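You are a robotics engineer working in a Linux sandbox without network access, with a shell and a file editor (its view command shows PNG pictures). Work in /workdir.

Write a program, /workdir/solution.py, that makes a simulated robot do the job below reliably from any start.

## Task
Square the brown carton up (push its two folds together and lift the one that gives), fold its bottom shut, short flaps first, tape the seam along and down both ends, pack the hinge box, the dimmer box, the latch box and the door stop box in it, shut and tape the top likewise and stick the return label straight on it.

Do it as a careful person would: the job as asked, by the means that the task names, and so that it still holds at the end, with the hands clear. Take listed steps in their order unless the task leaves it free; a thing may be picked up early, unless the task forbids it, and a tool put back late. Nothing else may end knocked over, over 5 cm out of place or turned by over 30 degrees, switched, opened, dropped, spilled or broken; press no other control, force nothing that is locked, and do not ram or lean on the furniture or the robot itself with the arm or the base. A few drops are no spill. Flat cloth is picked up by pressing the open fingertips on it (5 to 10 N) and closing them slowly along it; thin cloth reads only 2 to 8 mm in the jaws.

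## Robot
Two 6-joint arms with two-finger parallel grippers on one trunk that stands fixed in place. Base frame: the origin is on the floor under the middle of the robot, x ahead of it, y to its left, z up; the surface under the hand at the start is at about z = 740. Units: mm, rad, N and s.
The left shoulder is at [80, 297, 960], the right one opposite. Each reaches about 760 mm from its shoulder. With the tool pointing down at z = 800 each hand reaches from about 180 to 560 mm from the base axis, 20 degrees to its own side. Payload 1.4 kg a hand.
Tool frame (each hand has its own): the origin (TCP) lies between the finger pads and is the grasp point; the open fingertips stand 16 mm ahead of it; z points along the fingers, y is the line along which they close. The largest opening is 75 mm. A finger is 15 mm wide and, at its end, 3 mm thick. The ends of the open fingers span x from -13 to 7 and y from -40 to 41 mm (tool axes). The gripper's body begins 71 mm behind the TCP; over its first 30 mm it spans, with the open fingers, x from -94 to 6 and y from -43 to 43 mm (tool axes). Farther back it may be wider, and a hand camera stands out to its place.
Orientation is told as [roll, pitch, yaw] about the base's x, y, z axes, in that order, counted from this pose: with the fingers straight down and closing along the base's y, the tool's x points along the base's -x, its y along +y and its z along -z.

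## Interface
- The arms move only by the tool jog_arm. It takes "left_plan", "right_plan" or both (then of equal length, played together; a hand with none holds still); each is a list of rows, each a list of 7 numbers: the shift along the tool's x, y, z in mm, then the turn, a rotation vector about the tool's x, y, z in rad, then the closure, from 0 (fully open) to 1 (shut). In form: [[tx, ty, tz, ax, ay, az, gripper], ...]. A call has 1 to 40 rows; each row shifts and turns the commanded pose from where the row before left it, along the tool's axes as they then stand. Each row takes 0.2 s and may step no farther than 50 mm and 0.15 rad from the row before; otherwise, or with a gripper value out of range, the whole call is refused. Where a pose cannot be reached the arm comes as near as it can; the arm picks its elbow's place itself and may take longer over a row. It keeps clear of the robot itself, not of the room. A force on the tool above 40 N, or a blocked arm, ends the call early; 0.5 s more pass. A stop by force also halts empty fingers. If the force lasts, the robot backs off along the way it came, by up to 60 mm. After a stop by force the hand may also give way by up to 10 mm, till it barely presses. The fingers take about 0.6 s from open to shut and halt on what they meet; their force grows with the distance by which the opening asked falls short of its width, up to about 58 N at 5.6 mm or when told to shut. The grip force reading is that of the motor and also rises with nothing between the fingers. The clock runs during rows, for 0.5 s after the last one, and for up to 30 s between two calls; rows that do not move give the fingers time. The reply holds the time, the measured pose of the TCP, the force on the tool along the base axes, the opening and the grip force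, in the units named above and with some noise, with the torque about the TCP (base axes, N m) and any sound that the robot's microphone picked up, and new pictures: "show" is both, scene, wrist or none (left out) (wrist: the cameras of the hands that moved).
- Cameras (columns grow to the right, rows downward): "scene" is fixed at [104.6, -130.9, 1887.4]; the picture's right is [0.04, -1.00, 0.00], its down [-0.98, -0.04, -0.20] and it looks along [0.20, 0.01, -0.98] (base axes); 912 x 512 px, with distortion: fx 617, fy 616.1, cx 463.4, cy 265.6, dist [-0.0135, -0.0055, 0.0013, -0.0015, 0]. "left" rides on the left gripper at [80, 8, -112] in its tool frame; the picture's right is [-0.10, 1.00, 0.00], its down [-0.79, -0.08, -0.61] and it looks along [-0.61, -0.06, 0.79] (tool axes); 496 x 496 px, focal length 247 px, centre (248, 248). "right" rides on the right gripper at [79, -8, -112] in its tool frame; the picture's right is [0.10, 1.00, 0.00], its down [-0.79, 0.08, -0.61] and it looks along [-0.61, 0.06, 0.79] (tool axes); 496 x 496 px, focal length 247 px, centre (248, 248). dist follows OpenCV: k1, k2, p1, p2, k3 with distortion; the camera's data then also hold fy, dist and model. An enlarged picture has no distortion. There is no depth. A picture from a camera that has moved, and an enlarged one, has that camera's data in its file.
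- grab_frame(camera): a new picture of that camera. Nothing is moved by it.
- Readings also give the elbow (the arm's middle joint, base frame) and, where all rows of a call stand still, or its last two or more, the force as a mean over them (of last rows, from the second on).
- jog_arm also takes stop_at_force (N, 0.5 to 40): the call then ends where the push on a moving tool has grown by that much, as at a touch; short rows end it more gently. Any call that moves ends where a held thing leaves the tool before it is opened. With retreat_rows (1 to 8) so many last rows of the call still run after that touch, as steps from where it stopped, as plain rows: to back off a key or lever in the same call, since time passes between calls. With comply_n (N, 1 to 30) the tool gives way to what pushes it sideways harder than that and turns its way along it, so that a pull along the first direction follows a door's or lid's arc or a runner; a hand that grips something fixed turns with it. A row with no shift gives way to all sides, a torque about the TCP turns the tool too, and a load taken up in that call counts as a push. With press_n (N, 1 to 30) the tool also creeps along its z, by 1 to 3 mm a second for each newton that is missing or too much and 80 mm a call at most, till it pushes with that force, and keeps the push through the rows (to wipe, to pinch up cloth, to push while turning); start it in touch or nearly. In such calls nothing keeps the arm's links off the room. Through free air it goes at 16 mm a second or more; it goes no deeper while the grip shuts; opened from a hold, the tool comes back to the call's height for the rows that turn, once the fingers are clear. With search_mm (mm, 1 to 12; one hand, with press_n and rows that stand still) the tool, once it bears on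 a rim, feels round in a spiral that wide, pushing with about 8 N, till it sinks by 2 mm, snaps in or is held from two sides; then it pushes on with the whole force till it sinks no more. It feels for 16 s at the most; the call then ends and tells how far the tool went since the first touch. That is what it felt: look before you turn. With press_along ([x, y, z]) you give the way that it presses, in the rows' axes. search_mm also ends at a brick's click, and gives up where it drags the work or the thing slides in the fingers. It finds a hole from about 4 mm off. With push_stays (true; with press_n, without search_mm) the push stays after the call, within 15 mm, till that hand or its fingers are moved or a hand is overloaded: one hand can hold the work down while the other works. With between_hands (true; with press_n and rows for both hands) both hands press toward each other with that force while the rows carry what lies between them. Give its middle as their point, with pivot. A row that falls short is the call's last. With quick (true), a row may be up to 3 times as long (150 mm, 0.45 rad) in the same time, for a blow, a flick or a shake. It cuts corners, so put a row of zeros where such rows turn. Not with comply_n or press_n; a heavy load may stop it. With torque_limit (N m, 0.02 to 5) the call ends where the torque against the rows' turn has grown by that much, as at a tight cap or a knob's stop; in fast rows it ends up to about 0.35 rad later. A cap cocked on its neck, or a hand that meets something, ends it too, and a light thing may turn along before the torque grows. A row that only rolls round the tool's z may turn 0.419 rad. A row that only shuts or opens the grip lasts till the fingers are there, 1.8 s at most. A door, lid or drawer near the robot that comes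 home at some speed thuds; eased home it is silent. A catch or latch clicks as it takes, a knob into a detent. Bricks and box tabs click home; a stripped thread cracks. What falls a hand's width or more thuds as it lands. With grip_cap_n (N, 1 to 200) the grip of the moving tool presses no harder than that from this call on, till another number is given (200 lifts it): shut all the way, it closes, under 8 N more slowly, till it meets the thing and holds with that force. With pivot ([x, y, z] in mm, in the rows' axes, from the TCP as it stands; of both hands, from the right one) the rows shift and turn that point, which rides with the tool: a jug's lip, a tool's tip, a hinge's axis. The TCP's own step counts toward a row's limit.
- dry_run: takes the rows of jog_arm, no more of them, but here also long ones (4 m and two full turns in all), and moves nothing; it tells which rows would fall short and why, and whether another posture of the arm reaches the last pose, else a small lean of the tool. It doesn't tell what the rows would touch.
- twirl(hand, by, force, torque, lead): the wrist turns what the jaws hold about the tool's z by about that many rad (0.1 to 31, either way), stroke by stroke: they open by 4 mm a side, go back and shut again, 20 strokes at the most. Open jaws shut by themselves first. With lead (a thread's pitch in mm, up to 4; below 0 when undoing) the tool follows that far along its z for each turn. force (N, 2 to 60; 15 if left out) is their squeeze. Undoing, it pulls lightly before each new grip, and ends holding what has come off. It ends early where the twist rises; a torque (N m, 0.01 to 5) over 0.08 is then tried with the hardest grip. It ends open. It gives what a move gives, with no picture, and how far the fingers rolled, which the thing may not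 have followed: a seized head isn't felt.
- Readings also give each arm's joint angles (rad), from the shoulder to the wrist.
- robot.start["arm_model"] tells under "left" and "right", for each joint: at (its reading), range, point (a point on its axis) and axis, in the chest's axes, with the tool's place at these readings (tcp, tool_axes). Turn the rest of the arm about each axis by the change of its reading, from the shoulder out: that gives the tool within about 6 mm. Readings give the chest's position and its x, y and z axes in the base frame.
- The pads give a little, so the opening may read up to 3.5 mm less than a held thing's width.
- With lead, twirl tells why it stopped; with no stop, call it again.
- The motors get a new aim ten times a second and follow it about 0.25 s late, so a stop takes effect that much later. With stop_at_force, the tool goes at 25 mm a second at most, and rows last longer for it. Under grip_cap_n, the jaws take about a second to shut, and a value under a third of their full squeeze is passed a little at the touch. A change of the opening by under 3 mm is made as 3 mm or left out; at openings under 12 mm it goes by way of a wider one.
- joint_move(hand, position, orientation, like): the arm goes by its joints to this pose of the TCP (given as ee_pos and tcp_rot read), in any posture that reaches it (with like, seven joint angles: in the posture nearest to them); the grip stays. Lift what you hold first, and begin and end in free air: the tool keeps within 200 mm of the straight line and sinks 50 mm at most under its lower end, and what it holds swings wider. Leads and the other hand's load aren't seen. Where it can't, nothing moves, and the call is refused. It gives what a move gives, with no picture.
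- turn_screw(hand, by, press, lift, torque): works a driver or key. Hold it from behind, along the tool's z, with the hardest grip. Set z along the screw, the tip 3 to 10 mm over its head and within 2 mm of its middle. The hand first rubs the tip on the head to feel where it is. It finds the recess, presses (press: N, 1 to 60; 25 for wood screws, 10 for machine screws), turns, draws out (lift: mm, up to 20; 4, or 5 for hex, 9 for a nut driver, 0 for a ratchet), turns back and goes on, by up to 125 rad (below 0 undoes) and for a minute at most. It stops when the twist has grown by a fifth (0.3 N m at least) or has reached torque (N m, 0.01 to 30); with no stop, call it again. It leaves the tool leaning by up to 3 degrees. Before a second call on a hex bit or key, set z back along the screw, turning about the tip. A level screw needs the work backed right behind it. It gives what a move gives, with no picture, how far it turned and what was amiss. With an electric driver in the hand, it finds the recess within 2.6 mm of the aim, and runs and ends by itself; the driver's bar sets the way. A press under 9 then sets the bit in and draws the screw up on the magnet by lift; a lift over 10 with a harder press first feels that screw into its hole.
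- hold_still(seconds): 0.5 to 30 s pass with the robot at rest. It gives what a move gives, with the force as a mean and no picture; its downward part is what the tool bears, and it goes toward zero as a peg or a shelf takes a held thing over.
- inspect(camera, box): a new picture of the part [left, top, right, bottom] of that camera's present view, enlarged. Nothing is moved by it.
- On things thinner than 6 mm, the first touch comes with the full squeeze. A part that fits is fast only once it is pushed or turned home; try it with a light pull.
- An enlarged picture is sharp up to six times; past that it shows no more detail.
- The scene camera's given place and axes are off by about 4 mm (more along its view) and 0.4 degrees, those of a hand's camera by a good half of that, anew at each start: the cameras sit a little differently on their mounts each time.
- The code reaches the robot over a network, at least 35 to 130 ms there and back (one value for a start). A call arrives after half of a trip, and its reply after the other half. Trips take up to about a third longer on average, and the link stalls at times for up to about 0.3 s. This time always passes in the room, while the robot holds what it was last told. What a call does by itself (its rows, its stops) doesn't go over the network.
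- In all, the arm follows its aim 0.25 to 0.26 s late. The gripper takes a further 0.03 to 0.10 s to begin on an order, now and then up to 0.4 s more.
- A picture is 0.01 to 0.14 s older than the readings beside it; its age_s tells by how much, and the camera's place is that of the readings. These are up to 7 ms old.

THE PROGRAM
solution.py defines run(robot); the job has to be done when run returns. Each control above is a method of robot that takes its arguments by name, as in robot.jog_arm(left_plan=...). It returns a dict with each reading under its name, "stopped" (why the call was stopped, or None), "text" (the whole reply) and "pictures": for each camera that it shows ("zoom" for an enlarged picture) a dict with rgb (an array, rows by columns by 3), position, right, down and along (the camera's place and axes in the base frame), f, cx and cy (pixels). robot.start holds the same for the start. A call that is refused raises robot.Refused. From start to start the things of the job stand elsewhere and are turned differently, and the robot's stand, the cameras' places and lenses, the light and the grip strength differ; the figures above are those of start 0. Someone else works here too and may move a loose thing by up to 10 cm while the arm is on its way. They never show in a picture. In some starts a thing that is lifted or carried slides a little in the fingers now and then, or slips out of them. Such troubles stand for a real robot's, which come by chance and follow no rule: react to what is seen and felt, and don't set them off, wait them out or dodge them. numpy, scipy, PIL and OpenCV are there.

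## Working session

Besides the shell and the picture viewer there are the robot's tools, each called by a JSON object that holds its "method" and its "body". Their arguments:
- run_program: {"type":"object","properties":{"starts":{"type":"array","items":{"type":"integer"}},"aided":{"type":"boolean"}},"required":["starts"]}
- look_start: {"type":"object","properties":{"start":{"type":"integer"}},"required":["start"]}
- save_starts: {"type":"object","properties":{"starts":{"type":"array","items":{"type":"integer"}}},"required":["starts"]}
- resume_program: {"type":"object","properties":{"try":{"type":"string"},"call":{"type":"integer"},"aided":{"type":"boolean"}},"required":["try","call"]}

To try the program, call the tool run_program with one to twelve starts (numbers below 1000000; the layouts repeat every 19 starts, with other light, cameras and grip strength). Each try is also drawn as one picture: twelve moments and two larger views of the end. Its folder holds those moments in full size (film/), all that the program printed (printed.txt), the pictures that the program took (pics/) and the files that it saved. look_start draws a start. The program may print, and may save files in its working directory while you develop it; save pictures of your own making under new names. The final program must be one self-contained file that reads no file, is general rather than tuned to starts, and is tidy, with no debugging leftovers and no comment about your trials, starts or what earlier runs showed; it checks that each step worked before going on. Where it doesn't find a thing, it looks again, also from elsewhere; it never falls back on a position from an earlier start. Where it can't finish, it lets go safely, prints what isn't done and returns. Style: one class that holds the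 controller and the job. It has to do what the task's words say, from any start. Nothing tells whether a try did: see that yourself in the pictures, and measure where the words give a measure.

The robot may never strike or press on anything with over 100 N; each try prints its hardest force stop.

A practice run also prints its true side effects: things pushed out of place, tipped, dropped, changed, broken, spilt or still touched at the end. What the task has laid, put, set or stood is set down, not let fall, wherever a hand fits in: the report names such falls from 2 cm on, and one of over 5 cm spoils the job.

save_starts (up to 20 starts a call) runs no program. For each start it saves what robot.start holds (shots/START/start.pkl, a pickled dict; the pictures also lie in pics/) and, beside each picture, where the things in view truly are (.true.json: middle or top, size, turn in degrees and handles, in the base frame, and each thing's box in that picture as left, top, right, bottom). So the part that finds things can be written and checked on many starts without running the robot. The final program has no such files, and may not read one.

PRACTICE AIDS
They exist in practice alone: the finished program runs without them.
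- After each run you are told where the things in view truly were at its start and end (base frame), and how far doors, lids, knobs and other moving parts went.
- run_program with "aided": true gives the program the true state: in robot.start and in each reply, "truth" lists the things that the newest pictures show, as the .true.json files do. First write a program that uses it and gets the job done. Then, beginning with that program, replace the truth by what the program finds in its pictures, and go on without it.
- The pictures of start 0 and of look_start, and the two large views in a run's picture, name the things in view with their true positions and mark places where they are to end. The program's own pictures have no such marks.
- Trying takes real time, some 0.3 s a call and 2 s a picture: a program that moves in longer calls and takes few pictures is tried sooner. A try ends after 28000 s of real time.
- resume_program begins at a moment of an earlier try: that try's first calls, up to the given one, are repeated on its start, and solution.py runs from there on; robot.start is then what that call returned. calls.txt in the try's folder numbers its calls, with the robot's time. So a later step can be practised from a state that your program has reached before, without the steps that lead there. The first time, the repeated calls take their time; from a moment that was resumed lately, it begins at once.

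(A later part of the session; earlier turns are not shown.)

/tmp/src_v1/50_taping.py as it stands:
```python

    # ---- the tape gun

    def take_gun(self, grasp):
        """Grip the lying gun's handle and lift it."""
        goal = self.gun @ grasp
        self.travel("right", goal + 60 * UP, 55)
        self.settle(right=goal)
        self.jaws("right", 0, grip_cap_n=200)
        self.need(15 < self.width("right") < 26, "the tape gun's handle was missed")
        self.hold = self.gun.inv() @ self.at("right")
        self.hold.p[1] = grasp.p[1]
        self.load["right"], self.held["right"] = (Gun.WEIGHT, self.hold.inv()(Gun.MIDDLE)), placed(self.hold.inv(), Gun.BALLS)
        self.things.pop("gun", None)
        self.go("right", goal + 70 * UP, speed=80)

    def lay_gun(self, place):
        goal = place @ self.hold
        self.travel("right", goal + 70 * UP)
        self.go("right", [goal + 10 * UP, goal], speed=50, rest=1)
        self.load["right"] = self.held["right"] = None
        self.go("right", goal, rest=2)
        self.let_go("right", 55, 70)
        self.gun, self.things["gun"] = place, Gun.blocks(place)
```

```bash
cd /workdir && cat src/20_calibration.py src/25_handling.py src/28_layout.py src/30_squaring.py
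```

```text
    # ---- cameras and self-calibration

    def place_view(self, view):
        """Give a view the corrected place of its camera."""
        if view.name == "scene":
            view.pose = view.told @ self.lens_error["scene"]
        else:
            tool = self.corrected(view.name, view.told @ self.mount[view.name].inv())
            view.pose = tool @ self.mount[view.name] @ self.lens_error[view.name]
        return view

    def look(self, camera, box=None):
        if box is None:
            picture = self.robot.grab_frame(camera=camera)["pictures"][camera]
        else:
            picture = self.robot.inspect(camera=camera, box=[int(v) for v in box])["pictures"]["zoom"]
        view = self.place_view(View(camera, picture))
        view.hands = {h: (self.read(h), self.width(h)) for h in HANDS}
        if camera != "scene":
            view.strain += norm(self.aim(camera).push[:3]) / 5
        return view

    @staticmethod
    def features(view):
        """SIFT features of a picture and of slanted copies of it, so that far-apart views match."""
        gray = cv2.cvtColor(view.rgb, cv2.COLOR_RGB2GRAY)
        mask = np.full(gray.shape, 255, np.uint8)
        if view.name != "scene":
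            outline = [(240, 200), (258, 200), (330, 315), (405, 340), (405, 420), (355, 496), (140, 496), (90, 420),
                       (90, 340), (168, 315)]
            cv2.fillPoly(mask, [np.int32(outline * view.size / 496)], 0)
        sift = cv2.SIFT_create(nfeatures=900 if view.name != "scene" else 2000, contrastThreshold=0.015)
        places, marks = [np.zeros((0, 2))], [np.zeros((0, 128), np.float32)]
        for squeeze, angle in ((1, 0), (1.8, 0), (1.8, 45), (1.8, 90), (1.8, 135)):
            M = 1.3 * np.diag([1 / squeeze, 1]) @ rz(angle)[:2, :2]
            corners = vec([(0, 0), (1, 0), (0, 1), (1, 1)]) * view.size @ M.T
            warp, size = np.c_[M, -corners.min(0)], tuple(int(v) for v in np.ptp(corners, axis=0))
            keys, marked = sift.detectAndCompute(cv2.warpAffine(gray, warp, size, flags=cv2.INTER_CUBIC),
                                                 cv2.erode(cv2.warpAffine(mask, warp, size), np.ones((9, 9))))
            if keys:
                places.append((vec([k.pt for k in keys]) - 0.25 - warp[:, 2]) @ np.linalg.inv(M).T + 0.5)
                marks.append(np.sqrt(marked / marked.sum(1, keepdims=True)))
        return np.vstack(places), np.vstack(marks)

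    def match_views(self, views):
        """Pairs of rays that meet in one point: both views' numbers and both rays."""
        found = [self.features(v) for v in views]
        pairs = []
        for i, (places_i, marks_i) in enumerate(found):
            for j, (places_j, marks_j) in enumerate(found[:i]):
                if views[i].name == views[j].name == "scene" or min(len(places_i), len(places_j)) < 20:
                    continue
                likeness = marks_i @ marks_j.T
                best = likeness.argmax(1)
                top = likeness[np.arange(len(best)), best]
                keep = np.flatnonzero((top > 0.88) & (top >= likeness.max(0)[best]))
                elsewhere = np.abs(places_j[None] - places_j[best[keep]][:, None]).max(2) > 5
                second = np.where(elsewhere, likeness[keep], 0).max(1)
                keep = keep[1 - top[keep] < 0.56 * (1 - second)]
                if len(keep) >= 8:
                    pairs.append(np.c_[np.tile([i, j], (len(keep), 1)), views[i].rays(places_i[keep]),
                                       views[j].rays(places_j[best[keep]])])
        if not pairs:
            raise Failed("the cameras see nothing in common")
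        pairs = np.vstack(pairs)
        return pairs[:, 0].astype(int), pairs[:, 1].astype(int), pairs[:, 2:5], pairs[:, 5:8]

    def calibrate(self, views):
        """Find the joint offsets and camera mounts with which the rays of matched features meet."""
        first, second, rays_a, rays_b = self.match_views(views)
        n = len(views)
        lens = np.r_[[0.005] * 3, [2.0] * 3]
        arm = np.r_[np.radians([1.5, 0.6, 0.6, 2.5, 2.5, 3.0]), lens]
        play = np.r_[[0.0015] * 3, [0.5] * 3]
        spread = np.r_[arm, arm, [0.007] * 3, [4.0] * 3,
                       np.ravel([play * (0.02 if v.name == "scene" else 1) for v in views])]

        def cameras(x):
            for k, hand in enumerate(HANDS):
                self.offset[hand] = x[12 * k:12 * k + 6].copy()
            for name, k in (("left", 6), ("right", 18), ("scene", 24)):
                self.lens_error[name] = Pose(x[k + 3:k + 6], rot(x[k:k + 3]))
            return [self.place_view(v).pose for v in views]

        x = np.zeros(len(spread))
        for scale in [0.06] * 3 + [0.025] * 3 + [0.01] * 4 + [0.004] * 4 + [0.002] * 6:
            chain = np.c_[np.zeros((6 * n, 30)), np.eye(6 * n)]
            moved = [cameras(x + np.eye(len(x))[k] * spread * 0.01) for k in range(30)]
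            poses = cameras(x)
            for k in range(30):
                chain[:, k] = np.ravel([np.r_[log(b.R @ a.R.T), b.p - a.p] for a, b in zip(poses, moved[k])]) / (0.01 * spread[k])
            own = x[30:].reshape(n, 6)
            R = vec([rot(d[:3]) @ pose.R for d, pose in zip(own, poses)])
            P = vec([pose.p for pose in poses]) + own[:, 3:]
            a, b = np.einsum("nij,nj->ni", R[first], rays_a), np.einsum("nij,nj->ni", R[second], rays_b)
            length = norm(P[second] - P[first])[:, None]
            t = (P[second] - P[first]) / length
            normal = np.cross(a, b)
            miss = (normal * t).sum(1)
            lever = np.hypot(norm(np.cross(b, t)), norm(np.cross(t, a))) + 1e-6
            weight = (lever > 0.2) / (1 + (miss / lever / scale) ** 2) / (lever * scale * 2)
            slide = (normal - t * miss[:, None]) / length
            values = np.c_[np.cross(a, np.cross(b, t)), -slide, np.cross(b, np.cross(t, a)), slide] * weight[:, None]
            columns = np.c_[6 * first[:, None] + np.arange(6), 6 * second[:, None] + np.arange(6)]
            J = sparse.csr_matrix((values.ravel(), (np.repeat(np.arange(len(miss)), 12), columns.ravel())),
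                                  shape=(len(miss), 6 * n))
            x -= np.linalg.solve(chain.T @ (J.T @ J).toarray() @ chain + np.diag(spread ** -2.0),
                                 chain.T @ (J.T @ (miss * weight)) + x / spread ** 2)
        cameras(x)
        self.goal = {h: self.corrected(h, self.sent[h]) for h in HANDS}
        good = np.abs(miss / lever) < 0.003
        return good.sum(), good.mean()

    def survey(self):
        """Look over the table from several postures with both hands, and calibrate on those pictures."""
        postures = [((230, 430, 1030), (0, -25, 0)), ((400, 400, 940), (-55, -35, 10)), ((330, 170, 1060), (25, -35, -20)),
                    ((400, 150, 910), (65, -5, 0)), ((210, 190, 960), (-25, -25, 25)), ((340, 330, 1010), (15, -10, -30)),
                    ((250, 500, 990), (-20, -10, 0))]
        views = []
        self.move(**{h: Pose(np.maximum(self.aim(h).p, (-999, -999, 980)), self.aim(h).R) for h in HANDS}, grip=1.0)
        for (x, y, z), (yaw, pitch, roll) in postures:
            goals = {h: Pose((x, s * y, z), rz(s * yaw) @ rx(s * roll) @ ry(pitch) @ DOWN) for h, s in SIDE.items()}
            self.move(**goals, joints=True, speed=220, spin=40, rest=2)
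            views += [self.look(h) for h in HANDS]
        views.append(self.look("scene"))
        count, share = self.calibrate(views)
        self.place_view(self.scene)
        if count < 500 or share < 0.4:
            raise Failed("the cameras could not be calibrated")
        return views


    # ---- taking things and setting them down

    def carry(self, hand, name, hold):
        """Note what the hand holds, and its pose from the thing's spot."""
        shape = self.shape[name]
        self.hold[hand], self.carried[hand], self.things[name] = hold, name, []
        self.load[hand], self.held[hand] = (shape.weight, hold.inv()(shape.middle)), placed(hold.inv(), shape.balls)

    def unload(self, hand, spot=None):
        name = self.carried[hand]
        self.put(name, spot or self.spots[name])
        self.carried[hand] = self.load[hand] = self.held[hand] = None

    def still_holds(self, hand):
        return self.carried[hand] and abs(self.width(hand) + 1.5 - self.shape[self.carried[hand]].width) < 5 and self.last[hand + "_grasp_force"] > 4

    def take(self, hand, name, grasp):
        """Grip a thing and lift it. Returns False if it no longer lies where it was seen."""
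        shape = self.shape[name]
        above = self.spots[name] @ grasp + 65 * UP, max(55, shape.width + 16)
        self.travel(hand, *above)
        if self.find(name) > 12:
            return False
        self.travel(hand, *above)
        goal = self.spots[name] @ grasp
        goal += self.settle(within=1.5, **{hand: goal + 36 * UP})[hand]
        self.go(hand, goal, speed=50, rest=1)
        self.jaws(hand, 0, rest=6, grip_cap_n=shape.squeeze)
        hold = self.spots[name].inv() @ self.at(hand)
        self.carry(hand, name, hold + (0, grasp.p[1] - hold.p[1], 0))
        self.need(self.still_holds(hand), "the %s was missed" % name)
        self.need(self.go(hand, goal + 60 * UP, speed=60, rest=2) and self.still_holds(hand), "the %s slipped out" % name)
        return True

    def set_down(self, hand, spot=None):
        """Set the held thing down on a spot or else in the carton, and go back up."""
        def plan():
            places = [spot + up * UP for up in (70, 12, 0)] if spot else self.way_in()
            return places[-1], [place @ self.hold[hand] for place in places]

        name = self.carried[hand]
        self.travel(hand, plan()[1][0], speed=170)
        self.find_held(hand)
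        place, poses = plan()
        trim = self.settle(within=2, **{hand: poses[0]})[hand]
        for pose in poses[1:-1]:
            self.need(self.go(hand, pose + trim, speed=80, rest=1), "the %s slipped out" % name)
            self.note("down", self.at(hand).p - pose.p)
            self.on_track(hand, within=16)
            trim += np.clip(0.7 * (pose.p - self.at(hand).p), -4, 4)
        self.go(hand, poses[-1] + trim, speed=40)
        self.load[hand] = None
        self.go(hand, poses[-1] + trim * (1, 1, 0) - 3 * UP, rest=2)
        self.note("put", self.at(hand).p - poses[-1].p)
        self.need(spot or self.at(hand).p[2] < poses[-1].p[2] + 10, "the %s landed on something" % name)
        self.unload(hand, place)
        self.jaws(hand, max(45, self.shape[name].width + 7), grip_cap_n=200)
        self.go(hand, poses[-2::-1], speed=90)

    def back_off(self, *hands):
        """Stop pushing and draw the hands up. What they still carry is put back, and what they have lost is looked for."""
        lost = [h for h in hands if self.carried[h] and not self.still_holds(h)]
        names = [self.carried[h] for h in lost]
        for hand in lost:
            self.unload(hand)
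        self.ease(*hands)
        self.point.update({h: vec(0, 0, 16) for h in hands})
        self.move(**{h: self.at(h) for h in hands}, rest=3,
                  grip={h: min(self.grip[h], 0.6) for h in hands if not self.carried[h] and self.width(h) > 1})
        for hand in hands:
            tip = self.aim(hand)(0, 0, 16)
            rise = max(60, TABLE + 225 - tip[2]) if self.in_carton(tip) else 60
            self.go(hand, [self.raised(hand, rise * t) for t in (1 / 3, 2 / 3, 1)], speed=80)
        for hand in hands:
            if self.carried[hand]:
                self.set_down(hand, self.spots[self.carried[hand]])
        for name in names:
            self.find(name)

    def repeat(self, step, done, what, hands=HANDS, tries=5):
        """Take a step till its result is there. After a mishap the hands back off first."""
        mishap = False
        for attempt in range(tries + 1):
            self.attempt = attempt
            try:
                if mishap:
                    self.back_off(*hands)
                mishap = False
                if done():
                    return
                if attempt < tries:
                    step()
            except Failed as trouble:
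                print("While %s, %s." % (what, trouble))
                mishap = True
        raise Failed("%s did not succeed" % what)

    # ---- where the work is done

    def on_table(self, point):
        return cv2.pointPolygonTest(self.table, (float(point[0]), float(point[1])), True)

    @staticmethod
    def best(options, rating, enough):
        """The first option that is rated high enough, or else the best, with its rating."""
        found, top = None, -999.0
        for option in options:
            this = rating(option, top)
            if this > top:
                found, top = option, this
            if top >= enough:
                break
        return found, top

    @staticmethod
    def spots_round(x, y, yaw, xs, ys, yaws=(0,)):
        return [spot_at(x + dx, y + dy, yaw + turn) for dx, dy, turn in sorted(product(xs, ys, yaws), key=lambda d: norm(vec(d) * (1, 1, 3)))]

    def standing_room(self, spot, blocks):
        """How well the standing carton keeps clear of blocks, and stays on the table."""
        foot = Block(spot + 20 * UP, np.r_[2 * Carton.HALF[:2], 16])
        return min(distance(foot.balls(), blocks), 45 + min(self.on_table(corner) for corner in foot.corners()))

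    def plan_spots(self):
        """Spots for folding the flaps, for taping and for packing, as the arms need them and the room allows, and the zone
        that the carton passes through."""
        fixed = self.blocks("table", "trunk", "carton", "gun", *BOXES)

        def standing(spot, _=None):
            return self.standing_room(spot, fixed)

        def taping(spot, beat):
            rating = self.standing_room(spot, fixed + self.things["gun"])
            for height in (Carton.ON_FLAPS, Carton.ON_BOTTOM):
                if rating > beat:
                    rating = min(rating, self.plan_stroke(spot + height * UP, Gun.BACKHAND, self.blocks("table", "carton", "gun", *BOXES))[-1])
            return rating

        def lying(spot):
            return Block(spot @ Pose((77, 0, 20)), (188, 247, 40))

        def packing(spot, _):
            return min(standing(spot), distance(vec([(*spot(0, 0, 20), 150)]), fixed), distance(lying(spot).balls(), fixed) + 15)

        self.tape_spot = self.best(self.spots_round(455, -20, 57, range(-45, 61, 15), range(-40, 121, 20), (-6, 0, 6, 12)), taping, 14)[0]
        self.fold_spot = self.best(self.spots_round(425, 5, 22, range(-40, 81, 10), (0, 15)), standing, 22)[0]
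        pack = self.best(self.spots_round(405, 85, 18, range(-40, 81, 10), (0, 15)), packing, 22)[0]
        self.pack_spots = pack, pack @ Pose(R=rz(-98))
        begin, end = self.opening_spots()
        self.zone = [lying(pack), Block(begin @ Pose((0, -85, 20)), (250, 400, 40)), Block(end + 20 * UP, (250, 230, 40))] + [
            Block(spot + 95 * UP, np.r_[2 * Carton.HALF[:2], 190]) for t in np.linspace(0, 1, 5)
            for spot in (self.tape_spot.toward(self.fold_spot, t), pack.toward(self.pack_spots[1], t))]

    # ---- squaring up

    @staticmethod
    def fold_at(hand, square):
        """Where a hand's fold lies, from the carton's spot."""
        return vec(0, 116, np.interp(square, (20, 45), (-1.6, 2))) if hand == "left" else vec(0, -118 - 166 * cos(square), 166 * sin(square) - 1.2)

    def on_fold(self, hand, spot, square, along, pitch, lean, shift=(0, 0, 0), force=(0, 0, 0)):
        """The corner of the shut fingertips on a fold."""
        side = SIDE[hand]
        if hand == "left":
            lean += np.interp(square, (50, 100), (0, 50 - lean))
        R = spot.R @ rx(-side * lean) @ ry(-pitch) @ DOWN
        self.point[hand] = vec(7, -3 * side, 16)
        point = spot(self.fold_at(hand, square) + (along, 0, 0) + shift)
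        return Pose(point - R @ self.point[hand], R).pushing(spot.R @ vec(force), point)

    def opening_spots(self):
        """Where the carton is opened (out from under the trunk) and where it slides to as its right fold rises."""
        spot = self.carton.spot
        begin = spot + (max(0.0, 352 + 120 * abs(sin(spot.yaw())) - spot.p[0]), 0, 0)
        slides = np.linspace(max(0.0, begin.p[1] - 40), 0, 8)
        around = self.blocks("table", "carton", *BOXES)
        return begin, self.best((begin @ Pose((0, -slide, 0)) for slide in slides),
                                lambda end, _: distance(Block(end + 20 * UP, (272, 247, 16)).balls(), around), 30)[0]

    def square_up(self):
        """Push the two folds together, lift the right one and bend the carton past square, so that it stays open."""
        spot, first, (begin, end) = self.carton.spot, self.carton.square, self.opening_spots()
        blocks, lift = self.blocks("table", "carton"), (0, 1.5, -1.5, 3)[self.attempt % 4]

        def slid(square):
            return begin.toward(end, ramp(cos(square), cos(np.clip(first, 25, 80)), 0))

        def way(hand, *style):
            out = (0, 9 * SIDE[hand], 0)
            ready = self.on_fold(hand, spot, first, *style, out)
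            return [ready + 70 * UP, ready] + [self.on_fold(hand, slid(a), a, *style) for a in (first, max(first, 50), 100, 117 - 17 * SIDE[hand])]

        def styles(along):
            found = {}
            for hand, pitches, leans in (("left", (25, 10, 40, 0, -15), (28, 18)), ("right", (35, 22, 48, 8), (20, 12, 30))):
                found[hand] = self.best(product([along], pitches, leans), lambda o, beat: self.rate(hand, way(hand, *o), blocks, 0, beat=beat), 7)
            return found

        style = self.best(map(styles, (0, -20, 20, -38, 38)), lambda found, _: min(found[h][1] for h in HANDS), 7)[0]
        self.note("styles", str(style))
        self.need(min(style[h][1] for h in HANDS) > -3, "there is no room at the carton's folds")
        style = {h: style[h][0] for h in HANDS}
        spot = self.approach_carton(**{h: (way(h, *style[h])[0], 0) for h in HANDS}).spot
        self.guesses = [self.carton.moved(slid(2 * square), square) for square in (20, 45, 70)]
        trim = self.settle(**{h: way(h, *style[h])[1] + lift * UP * (h == "right") for h in HANDS})

        def squeeze(place, square, force, shift=0.0):
            toward = unit(self.fold_at("left", square) - self.fold_at("right", square))
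            return {"left": self.on_fold("left", place, square, *style["left"], force=(0, -force * toward[1], -0.7 * (square < 30))),
                    "right": self.on_fold("right", place, square, *style["right"], (0, 0, shift), force * toward)}

        def span():
            return norm(self.at("left")(self.point["left"]) - self.at("right")(self.point["right"]))

        pushes = (spot, 2, 0), (spot, 2, 8), (begin, 2, 8), (begin, 10, 8), (begin, 10, 16), (begin, 13, 19)
        for place, square, force in pushes if first < 15 else ((spot, first, 0), (spot, first, 3)):
            self.move(**{h: goal + trim[h] for h, goal in squeeze(place, square, force, lift).items()}, speed=35, rest=2)
            self.note("press", square, force, span())
            self.need(span() > norm(self.fold_at("left", square) - self.fold_at("right", square)) - 25, "a finger slipped off its fold")
        for square in (a for a in (18, 24, 31, 38, 46, 55, 64, 73, 82, 91, 100) if a > first):
            arm = 240 * 170 * sin(square) / norm(self.fold_at("left", square) - self.fold_at("right", square))
            self.firm(**squeeze(slid(square), square, min(16.0, 520 / arm)), cap=4, speed=30,
                      free={"left": UP, **({"right": spot.R[:, 1]} if square < 35 else {})})
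            self.note("open", square, span())
            self.on_track("left", "right", within=30)
        self.ease()

        def press(square, moment, out=0.0):
            down = min(6.0, max(0.0, moment - 84) / (170 * sin(square - 90) + 34)) if square > 90 else 0
            return self.on_fold("right", end, square, *style["right"], (0, 0, 2 + out), (0, 0.2 * down + 0.5 * (moment > 0), -down))

        self.go("right", press(103, 400))
        away = self.aim("left").ahead(0)
        self.go("left", [away + end.R @ vec(0, 14, 8), away + end.R @ vec(0, 40, 70), away + end.R @ vec(0, 150, 150)])
        for square in (110, 118, 126, 133, 137) + (143, 148) * int(first > 55):
            self.firm(right=press(square, 400 + 12 * (square - 110)), cap=2.5, rest=2 * (square > 135))
            self.note("bend", square)
        self.ease()
        self.go("right", [press(a, 6 * (a - 80)) for a in range(130, 89, -8)] + [press(85, 0, 12), press(85, 0, 45)], speed=60)
        self.carton = self.carton.moved(end, 78)
```

```bash
cd /workdir && cat src/40_turning.py src/45_folding.py src/50_taping.py
```

```text
    # ---- turning the carton

    def stand_up(self, spot, height):
        """Take the lying carton by the near flap of its roof and rock it over its far edge onto its far end."""
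        carton = self.carton
        foot = vec(-Carton.HALF[0], 0, -height)
        reach = vec(Carton.WIDTH * (sin(carton.square) - 0.5), 0, Carton.LONG + 68) - foot
        poise = np.degrees(np.arctan2(reach[2], reach[0]))
        start = Pose(carton.flap(2)(0, 0, 68), carton.spot.R)
        end = spot @ Pose((foot[0], -Carton.WIDTH / 2 * cos(carton.square), 0))

        def pose(turn, roll, dip, steep, tilt):
            rise = ry(tilt - 90) @ reach
            place = start.toward(end @ Pose((max(rise[0], 0), 0, 0)), np.clip((tilt - 15) / (poise - 15), 0, 1))
            R = place.R @ ry(np.clip(tilt + 8, dip, steep)) @ pointing(turn, 0, roll)
            bearing = np.interp(tilt, (poise - 22, poise - 10, poise - 3, poise + 2, 80, 90), (0, -11, -11, 8, 8, 0))
            return Pose(np.r_[place.p[:2], TABLE + rise[2] - bearing if tilt else start.p[2]], R).ahead(-7)

        def way(*option):
            return [pose(*option, 0).ahead(-45)] + [pose(*option, t) for t in (0, 25, 42, poise, 75, 90)]

        hand, loose = "right", max(poise + 6, 58)
        options = [(turn, roll, dip, steep) for dip, steep, turn, roll in product((24, 30, 36), (60, 52), (0, 15, -15, 30), (90, -90))]
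        option = self.choose(hand, way, options, self.blocks("carton"), 34, enough=8, what="standing the carton up")
        self.approach_carton(**{hand: (way(*option)[0], 40)})
        standing = Carton(spot, height, carton.square, carton.upper, carton.lower)
        self.guesses = [standing]
        self.go(hand, pose(*option, 0), speed=60, rest=1)
        self.pinch(hand)
        self.go(hand, [pose(*option, t) for t in np.linspace(5, loose, 12)], speed=80)
        self.note("poised")
        self.go(hand, [pose(*option, t) for t in np.linspace(loose, 80, 4)], speed=70, grip=1 - 15 / 75)
        self.go(hand, [pose(*option, t) for t in (85, 90)], speed=50, grip=1 - 24 / 75, rest=2)
        self.go(hand, [pose(*option, 90), pose(*option[:3], 48, 90).ahead(-20) + 28 * UP], speed=60, grip=0.4)
        self.carton, self.guesses = standing, [carton]

    def topple(self, spot):
        """Lift the carton by its near upper corners between two fingertips, so that it swings over, and lay it on its far wall."""
        point = vec(-62, 0, 27)
        reach = point - (Carton.HALF[0], 0, -Carton.ON_FLAPS)
        arc = [spot @ Pose(ry(tilt) @ reach - (Carton.ON_FLAPS, 0, 0)) for tilt in (50, 58, 66, 74, 81, 87, 90)]
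        first = self.carton.pose @ Pose(point)
        high = Pose(np.r_[first.p[:2], arc[0].p[2] + 10], first.R)

        def goal(hand, cant, lean, axle, gap=0.0, force=0.0, weight=0.0):
            side = SIDE[hand]
            R = axle.R @ rx(-side * cant) @ ry(-lean) @ DOWN
            self.point[hand] = vec(np.clip(lean, -7, 7), side * 37.5, 16)
            touch = axle(0, side * (Carton.HALF[1] + gap), 0)
            return Pose(touch - R @ self.point[hand], R).pushing(axle.R @ vec(0, -side * force, weight / 2), touch)

        def style(hand, leans, *places):
            return vec(self.choose(hand, lambda *o: [goal(hand, *o, *place) for place in places], product((42, 52), leans),
                                   self.blocks("carton"), 75, enough=10, what="the carton's ends"))

        styles = {h: (style(h, (25, 10, 40, -10, 55, 70), (first + 45 * UP, 15), (first,), (high,)),
                      style(h, (25, 10, -10), (arc[0] + 10 * UP,), (arc[-1],))) for h in HANDS}

        def both(t, *place):
            return {h: goal(h, *(1 - t) * styles[h][0] + t * styles[h][1], *place) for h in HANDS}

        self.approach_carton(**{h: (pose, 75) for h, pose in both(0, first + 45 * UP, 15).items()})
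        lying = Carton(spot, None, 90, self.carton.lower[[0, 1, 3, 2]], self.carton.upper[[0, 1, 3, 2]])
        self.guesses = [lying, lying.moved(spot.toward(self.carton.spot, 0.7))]
        self.settle(within=1.5, **both(0, first, 10))
        for force in (0, 4, 9):
            self.firm(**both(0, first, -1, force), free={"left": first.R[:, 1]}, cap=4)
            self.note("clamp", force)
        self.on_track("left", "right")
        for t, axle in ([(0, first.toward(high, t)) for t in (0.2, 0.45, 0.7, 1)]
                        + [(t, high.toward(arc[0] + 10 * UP, t)) for t in np.linspace(0, 1, 7)[1:]] + [(1, axle) for axle in arc]):
            weight = np.interp(axle.p[2], (arc[0].p[2] - 5, high.p[2]), (1.3, 2.5))
            self.firm(**both(t, axle, -1, 9, weight), free={"left": axle.R[:, 1]}, cap=4)
            self.note("topple", axle.p[2])
            self.on_track("left", "right", within=25)
        self.ease()
        self.move(**{h: [both(1, arc[-1], 18)[h], both(1, arc[-1] + 50 * UP, 18)[h]] for h in HANDS}, speed=60)
        self.carton, self.guesses = lying, [self.carton]

    # ---- flaps

    @staticmethod
    def astride(hand, wall, lean, cant=0.0):
        """Tool axes that point down a wall and close across it, the wrist leaning toward the shoulder."""
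        along = wall.R[:, 1] * np.sign(wall.R[:, 1] @ (wall.p - vec(60, 300 * SIDE[hand], 0)))
        return rot(wall.R[:, 1] * np.radians(cant)) @ pointing(heading(along), 90 - lean)

    def pinch(self, *hands):
        self.move(**{h: self.aim(h) for h in hands}, grip=1.0, rest=3, grip_cap_n=200)
        self.need(min(self.width(h) for h in hands) > 1.0, "a flap was missed")

    def let_go(self, hand, opening=40, rise=50):
        self.jaws(hand, opening, rest=1)
        self.go(hand, [self.raised(hand, rise / 2), self.raised(hand, rise)], speed=100)

    def take_ends(self, spot, hands=HANDS):
        """Pinch the short flaps and set the carton square on a spot."""
        stages, grasps = [self.carton] + [self.carton.moved(self.carton.spot.toward(spot, t), 90) for t in np.linspace(0.125, 1, 8)], {}
        for k, hand in enumerate(hands):
            def way(lean):
                poses = [Pose(c.flap(k)(0, SIDE[hand] * 27, 74), self.astride(hand, c.wall(k)[0], lean)) for c in stages]
                return [poses[0] + (0, 0, 40)] + poses

            grasps[hand] = way(*self.choose(hand, way, product((20, 28, 36, 44)), self.blocks("carton", *self.packed()), 55, enough=6,
                                            what="taking a short flap"))
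        self.approach_carton(**{h: (grasps[h][0], 55) for h in hands})
        self.move(**{h: grasps[h][1] for h in hands}, speed=70)
        self.pinch(*hands)
        self.move(**{h: grasps[h][2:] for h in hands}, speed=60, spin=20, rest=1)
        self.put_carton(stages[-1])
        self.point = {h: vec(0, 0, 16) for h in HANDS}

    def tuck(self, hand, k):
        """Push a pinched short flap in, far enough past shut to make up for its springing back. The other hand holds the carton."""
        wall, other = self.carton.wall(k)[0], OTHER[hand]
        hold = self.aim(other).ahead(0)

        def pose(lean, angle):
            radius, opening = np.interp(angle, (100, 134), (60, 36)), min(4 + angle, 36)
            flap = self.carton.flap(k, 1, angle)
            point = flap(0, SIDE[hand] * 27, radius)
            goal = tip_at(point - wall.R[:, 0] * opening / 2, self.astride(hand, wall, lean))
            return goal.pushing(-flap.R[:, 0] * min(240, 15 * angle) / radius, point)

        lean, = self.choose(hand, lambda lean: [pose(lean, a) for a in (30, 85, 134)], product((10, 18, 26, 32)),
                            self.blocks("carton", *self.packed()) + self.carton.blocks()[6:8], 36, self.balls(other), enough=5, least=-8, what="a short flap")
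        for angle in (5, 12, 20, 30, 42, 55, 70, 85, 100, 112, 122) + ((127, 128) if self.packed() else (130, 134)):
            goal = pose(lean, angle)
            self.firm(**{hand: goal, other: hold.pushing(-goal.push[:3] * (1, 1, 0) - 5 * UP)}, free={other: UP},
                      grip={hand: 1 - min(4 + angle, 36) / 75})
            self.note("push", angle)
            self.on_track(hand)
        self.ease()
        self.move(**{hand: [pose(lean, 112), pose(lean, 85).ahead(0)], other: hold}, speed=90)
        self.let_go(hand, 36, 100)
        self.carton.upper[k] = 78

    def keel(self, cant):
        """The shut right fingers with their long back edge level on both short flaps."""
        R = self.carton.pose.R @ rz(90) @ rx(cant) @ pointing(0, 50, 180)
        return Pose(self.carton.pose(-22, 52, Carton.SHORT + 1) - R @ vec(-8, 0, 16), R)

    def on_side(self, k, y, R, angle, opening=0.0, push=0.0, slant=0.0):
        """The outer pad's end on a long flap, pushing down on it at a slant toward the seam."""
        side = 1 - 2 * (k % 2)
        point = self.carton.flap(k, 1, angle)(min(opening, 2), side * y, 66)
        outward = R[:, 1] * np.sign(side * R[:, 1] @ self.carton.pose.R[:, 0])
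        force = self.carton.pose.R @ ry(side * slant) @ UP * -push
        return tip_at(point - outward * opening / 2, R).pushing(force, point)

    def on_far(self, lean, angle, tilt, *push):
        return self.on_side(2, 94, self.carton.pose.R @ ry(-tilt) @ pointing(-90, 90 - lean), angle, *push)

    def on_near(self, cant, y, lean, angle, *push):
        return self.on_side(3, y, self.carton.pose.R @ ry(-cant) @ pointing(90, 90 - lean, 180), angle, *push)

    def fold_in(self):
        """Fold the short flaps in and the far flap half over them, and turn the carton onto the spot for taping.
        The hands stay on the long flaps."""
        self.take_ends(self.fold_spot)
        self.tuck("left", 0)
        carton, around, far, near = self.carton, self.blocks("carton", *self.packed()), self.on_far, self.on_near

        def turned(pose, t=1.0):
            turn = carton.spot.toward(self.tape_spot, t) @ carton.spot.inv()
            return Pose(turn(pose.p), turn.R @ pose.R, np.r_[turn.R @ pose.push[:3], turn.R @ pose.push[3:]])

        lean, = self.choose("left", lambda lean: [far(lean, 0, 0), far(lean, 42, 42), turned(far(lean, 42, 42))],
                            product((42, 36, 30, 24)), around, 20, enough=6, what="the far flap")
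        self.travel("left", far(lean, 0, 0) + 45 * UP, 56)
        self.go("left", far(lean, 0, 0), speed=70)
        self.pinch("left")
        self.tuck("right", 1)
        keel = self.keel(*self.choose("right", lambda cant: [self.keel(cant) + up * UP for up in (100, 0)], product((0, -8, -14)),
                                      around + carton.blocks()[6:8], 0, enough=4, least=-8, what="the short flaps"))
        self.travel("right", keel + 100 * UP, 0)
        self.go("right", [keel + 15 * UP, keel + 2 * UP], speed=70)
        self.go("left", [far(lean, angle, angle, 0, 6, 8) for angle in range(0, 43, 6)], speed=60, spin=25)
        self.note("far")
        self.go("right", [keel + 15 * UP, keel + 95 * UP])
        carton.upper[2] = 42
        option = self.choose("right", lambda *o: [near(25, *o[1:], 0).ahead(-40), near(*o, 0), turned(near(*o, 0))],
                             product((12, 18, 25), (-35, -55, -70), (0, 10, -10, 20)), around, 40, enough=10, what="the near flap")
        self.travel("right", near(25, *option[1:], 0).ahead(-40), 50)
        self.go("right", [near(*option, 0), near(*option, -option[0])], speed=70)
        self.pinch("right")
        self.move(**{h: [turned(self.aim(h), t) for t in np.linspace(0.125, 1, 8)] for h in HANDS}, speed=50, spin=15, rest=1)
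        self.put_carton(carton.moved(self.tape_spot))
        self.note("turned")

    def press_shut(self):
        """Press the long flaps down, the far one first. The left hand stays on both."""
        carton, around, far, near = self.carton, self.blocks("carton", *self.packed()), self.on_far, self.on_near
        begin = carton.upper.copy()
        lean, = self.choose("left", lambda lean: [far(lean, 42, 42), far(lean, 90, -10)], product((42, 36, 30, 24)), around, 20, enough=6,
                            what="the far flap")
        option = self.choose("right", lambda *o: [near(*o, a) for a in (begin[3], 90)], product((12, 18, 25), (-35, -55, -70), (0, 10, -10, 20)),
                             around, 40, enough=10, what="the near flap")
        hold = self.aim("right") if self.grip["right"] == 1 else None
        if not hold:
            self.travel_both(left=(far(lean, begin[2], 36, 30) + 50 * UP, 30), right=(near(25, *option[1:], begin[3], 36) + 40 * UP, 36))
        for angle in (42, 46, 52, 60, 70, 80, 90, 91, 92):
            if angle >= begin[2] if hold else angle > max(50, begin[2]):
                opening = np.interp(angle, (42, 46, 60, 91, 92), (0, 20, 36, 36, 0))
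                goal = far(lean, min(angle, 91), np.interp(angle, (46, 90), (42, -10)), opening, 8, (0.85 if hold else 0.4) * (90 - angle))
                helper = {"right": hold.pushing(-goal.push[:3] * (0.7, 0.7, 0) - 4 * UP)} if hold else {}
                self.firm(left=goal, **helper, grip={"left": 1 - opening / 75}, free={"right": UP})
                self.note("far", angle)
                self.on_track("left")
        self.ease()
        carton.upper[2], hold = 90, far(lean, 90, -10)
        self.move(left=hold.pushing(-20 * UP, hold(0, 0, 16)), right=near(*option, begin[3]) + 6 * UP, grip={"right": 1 - 36 / 75}, rest=1)
        for angle in (0, 8, 16, 26, 38, 50, 64, 78, 90, 90):
            if angle >= begin[3]:
                goal = near(*option, angle, 36, min(8, 3 + angle / 6), 0.55 * (90 - angle))
                self.firm(right=goal, left=hold.pushing(-goal.push[:3] * (0.6, 0.6, 0) - 20 * UP, hold(0, 0, 16)),
                          free={"left": UP, "right": carton.flap(3, 1, angle).R[:, 2]})
                self.note("near", angle)
                self.on_track("left", "right", within=25)
        self.ease()
        self.go("left", far(lean, 90, -10, 0, 8))
        self.go("left", far(lean, 90, -10, 44, 8), grip=1 - 44 / 75, speed=50, rest=1)
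        self.move(left=far(lean, 90, 0, 44).pushing(-18 * UP, carton.pose(0, 94, 52)))
        self.go("right", [self.aim("right").ahead(0), self.raised("right", 50)], speed=80)
        self.note("pin")
        carton.upper[:] = 90

    # ---- the tape gun

    def move_gun(self, spot, grasp):
        def step():
            if self.carried["right"] or self.take("right", "gun", grasp):
                self.set_down("right", spot)
                self.find("gun")

        self.repeat(step, lambda: self.spots["gun"].off(spot, 120) < 28 and not self.carried["right"], "moving the tape gun", ["right"])

    def gun_rest(self):
        """A place where the gun lies turned so that the hand can grip it both ways round."""
        blocks = self.blocks("table", "gun") + self.zone[3:]

        def rating(spot, beat):
            place = spot @ Gun.LYING
            worst = min(self.on_table(spot.p) - 30, self.on_table(place.p), distance(placed(place, Gun.BALLS), blocks) - 6)
            way = [spot @ grasp + up * UP for grasp in (Gun.BACKHAND, Gun.FOREHAND) for up in (0, 75)] if worst > beat else []
            return min(worst, self.rate("right", way, blocks, 55, beat=beat))

        places = [spot_at(x, y, yaw) for x, y, yaw in
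                  sorted(product(range(220, 640, 20), range(-620, -150, 20), range(-110, 131, 10)), key=lambda o: np.hypot(o[0] - 350, o[1] + 300))]
        place, room = self.best(places, rating, 14)
        self.note("rest", place.p, place.yaw(), room)
        self.need(room > 0, "there is no room to turn the tape gun")
        return place

    def plan_stroke(self, carton, hold, blocks):
        """The gun's tilt down the last wall, the left hand's pose that steadies the carton meanwhile, and their rating."""
        hold = Gun.LYING.inv() @ hold
        kept, self.held["right"] = self.held["right"], placed(hold.inv(), Gun.BALLS)
        found = []
        for tilt in (46, 58, 70):
            way = [carton @ Pose((0, y, z), Gun.upright(t)) @ hold for y, z, t in ((-150, 10, 5), (-135, 70, 5), (142, 70, tilt), (142, 12, tilt))]
            other = np.vstack([self.balls("right", pose, 20) for pose in way[2:]])
            poses = (tip_at(carton(66, y, Carton.HALF[2] + 3), pointing(bearing, dip, roll))
                     for dip, roll, y, bearing in product((48, 36, 26), (0, -45, -90), (20, 70, -30), (-85, -100, -70)))
            steady, rating = self.best(poses, lambda p, beat: self.rate("left", [p], blocks, 0, other, beat=beat), 15)
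            found.append((tilt, steady, min(rating, self.rate("right", way, blocks, 20))))
            if found[-1][2] >= 15:
                break
        self.held["right"] = kept
        return max(found, key=lambda plan: plan[2])

    def tape(self):
        """Draw the gun up the right end, along the seam and down the left end, while the left hand holds the carton."""
        carton = self.carton.pose
        holder = [self.aim("left").ahead(0), 18.0]
        last_tilt, steady, _ = self.plan_stroke(carton, self.hold["right"], self.blocks("carton"))
        wall, top = Carton.HALF[1] + Gun.ROLLER - 4, Carton.HALF[2] + Gun.ROLLER

        def gun(y, z, tilt):
            return carton @ Pose((0, y, z), Gun.upright(tilt)) @ Gun.LYING.inv() @ self.hold["right"]

        def roll(y, z, tilt, ahead=0.0, up=0.0, free=None):
            force, self.point["right"] = carton.R @ vec(0, ahead, up), self.hold["right"].inv()(Gun.LYING.p)
            hold = holder[0].pushing(-holder[1] * UP - force * (0.4, 0.4, 0), holder[0](0, 0, 16))
            self.need(self.firm(right=gun(y, z, tilt).pushing(force, carton(0, y, z)), left=hold, cap=6,
                                free={"left": UP, **({"right": carton.R[:, free]} if free else {})}), "the tape gun was stopped")
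            self.note("roll", y, z, carton.inv()(self.at("right")(self.point["right"])))
            self.on_track("right", within=26)
            return carton.inv()(self.at("right")(self.point["right"]))

        self.travel("right", gun(-wall - 24, 20, 5))
        self.find_held("right")
        self.find_carton()
        carton = self.carton.pose
        for gap, force in ((18, 0), (9, 0), (5, 0), (1, 2), (0, 5), (0, 7)):
            roll(-wall - gap, 6, 5, force, 0, force and 1)
        for z, force in ((15, 6), (24, 6), (33, 6), (39, 6), (42, 5), (43, 1.5), (54, 0.5), (66, 0)):
            roll(-wall, z, 5, force, 1, force and 1)
        for _ in range(4):
            if roll(3 - wall, top + 6, 5, 0, 1)[2] > top + 2:
                break
        roll(13 - wall, top + 5, 10)
        for y, force in ((-114, 0), (-113, 3), (-112, 7), (-98, 7), (-80, 7), (-60, 7), (-40, 7), (-20, 7), (0, 7)):
            roll(y, top, 15, 0.1 * force, -force, 2)
        self.ease("left")
        self.go("left", [holder[0], holder[0] + 35 * UP], speed=60)
        self.travel("left", steady + 30 * UP, 0)
        self.go("left", steady, speed=60)
        holder[:] = steady, 16.0
        for y in (0, 20, 40, 60, 80, 97, 108, 113):
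            roll(y, top, np.interp(y, (0, 97), (20, last_tilt)), 0.7, -7, 2)
        roll(114, top + 2, last_tilt)
        for y, z in ((wall + 3, top + 3), (wall + 9, top - 8), (wall + 8, 42), (wall + 5, 40)):
            roll(y, z, last_tilt)
        for z, force in ((40, 2), (40, 6), (32, 6), (24, 6), (15, 6), (8, 6)):
            roll(wall, z, last_tilt, -force, -0.1 * force, 1)
        roll(wall + 6, 8, 30, -3, 0, 1)  # the blade comes onto the tape
        roll(wall + 20, 25, 40)
        self.ease()
        self.move(left=[steady, steady + 35 * UP], right=gun(wall + 20, 90, 40), speed=80)
        self.point["right"] = vec(0, 0, 16)

    def taped(self):
        """Whether the flaps lie shut, with tape all along the seam and down both ends."""
        if self.see_carton().upper.min() < 85:
            return False
        carton, (_, wall, top) = self.carton.pose, Carton.HALF
        strips = [(UP, [(0, y, top) for y in range(-110, 111, 20)])] + [
            (carton.R[:, 1] * end, [(0, end * wall, z) for z in (42, 34, 26)]) for end in (1, -1)]
        for hand, (facing, strip) in zip(HANDS, strips[1:]):
            self.watch(hand, carton(strip[0]), facing=facing)
        views, bare = self.screened(self.views_of(carton.p, 200)), 0
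        for facing, strip in strips:
            points, tints = carton(vec(strip)[:, None] + np.outer((-55, 55, -8, 8), (1, 0, 0))), [np.full(len(strip), np.inf)]
            for view in views:
                pixels, seen = view.sees(points)
                red, _, blue = np.moveaxis(view.sample(pixels, cv2.blur(view.rgb, (3, 3))) + 1.0, 2, 0)
                blueness = np.where(seen & (unit(view.pose.p - points) @ facing > 0.2), blue / red, np.nan)
                tints.append(np.fmin(*blueness.T[2:]) / np.fmax(*blueness.T[:2]))
            tint = np.fmin.reduce(tints)
            self.note("tint", tint * 100)
            bare += np.sum(np.isfinite(tint) & (tint > 0.85))
        return bare < 2

    def seal(self):
        """Shut the upper flaps and tape them."""
        if self.carton.upper[2] < 40:
            self.fold_in()
        self.guesses = [Carton(self.carton.spot, self.carton.height, 90, (80, 80, 50, near), self.carton.lower) for near in (0, 50)]
        self.press_shut()
        self.repeat(lambda: self.take("right", "gun", Gun.BACKHAND), lambda: self.carried["right"], "taking the tape gun", ["right"])
        self.tape()
        self.move_gun(self.rest, Gun.BACKHAND)
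        self.guesses = [Carton(self.carton.spot, self.carton.height, 90, (80, 80, 50, 50), self.carton.lower)]
```

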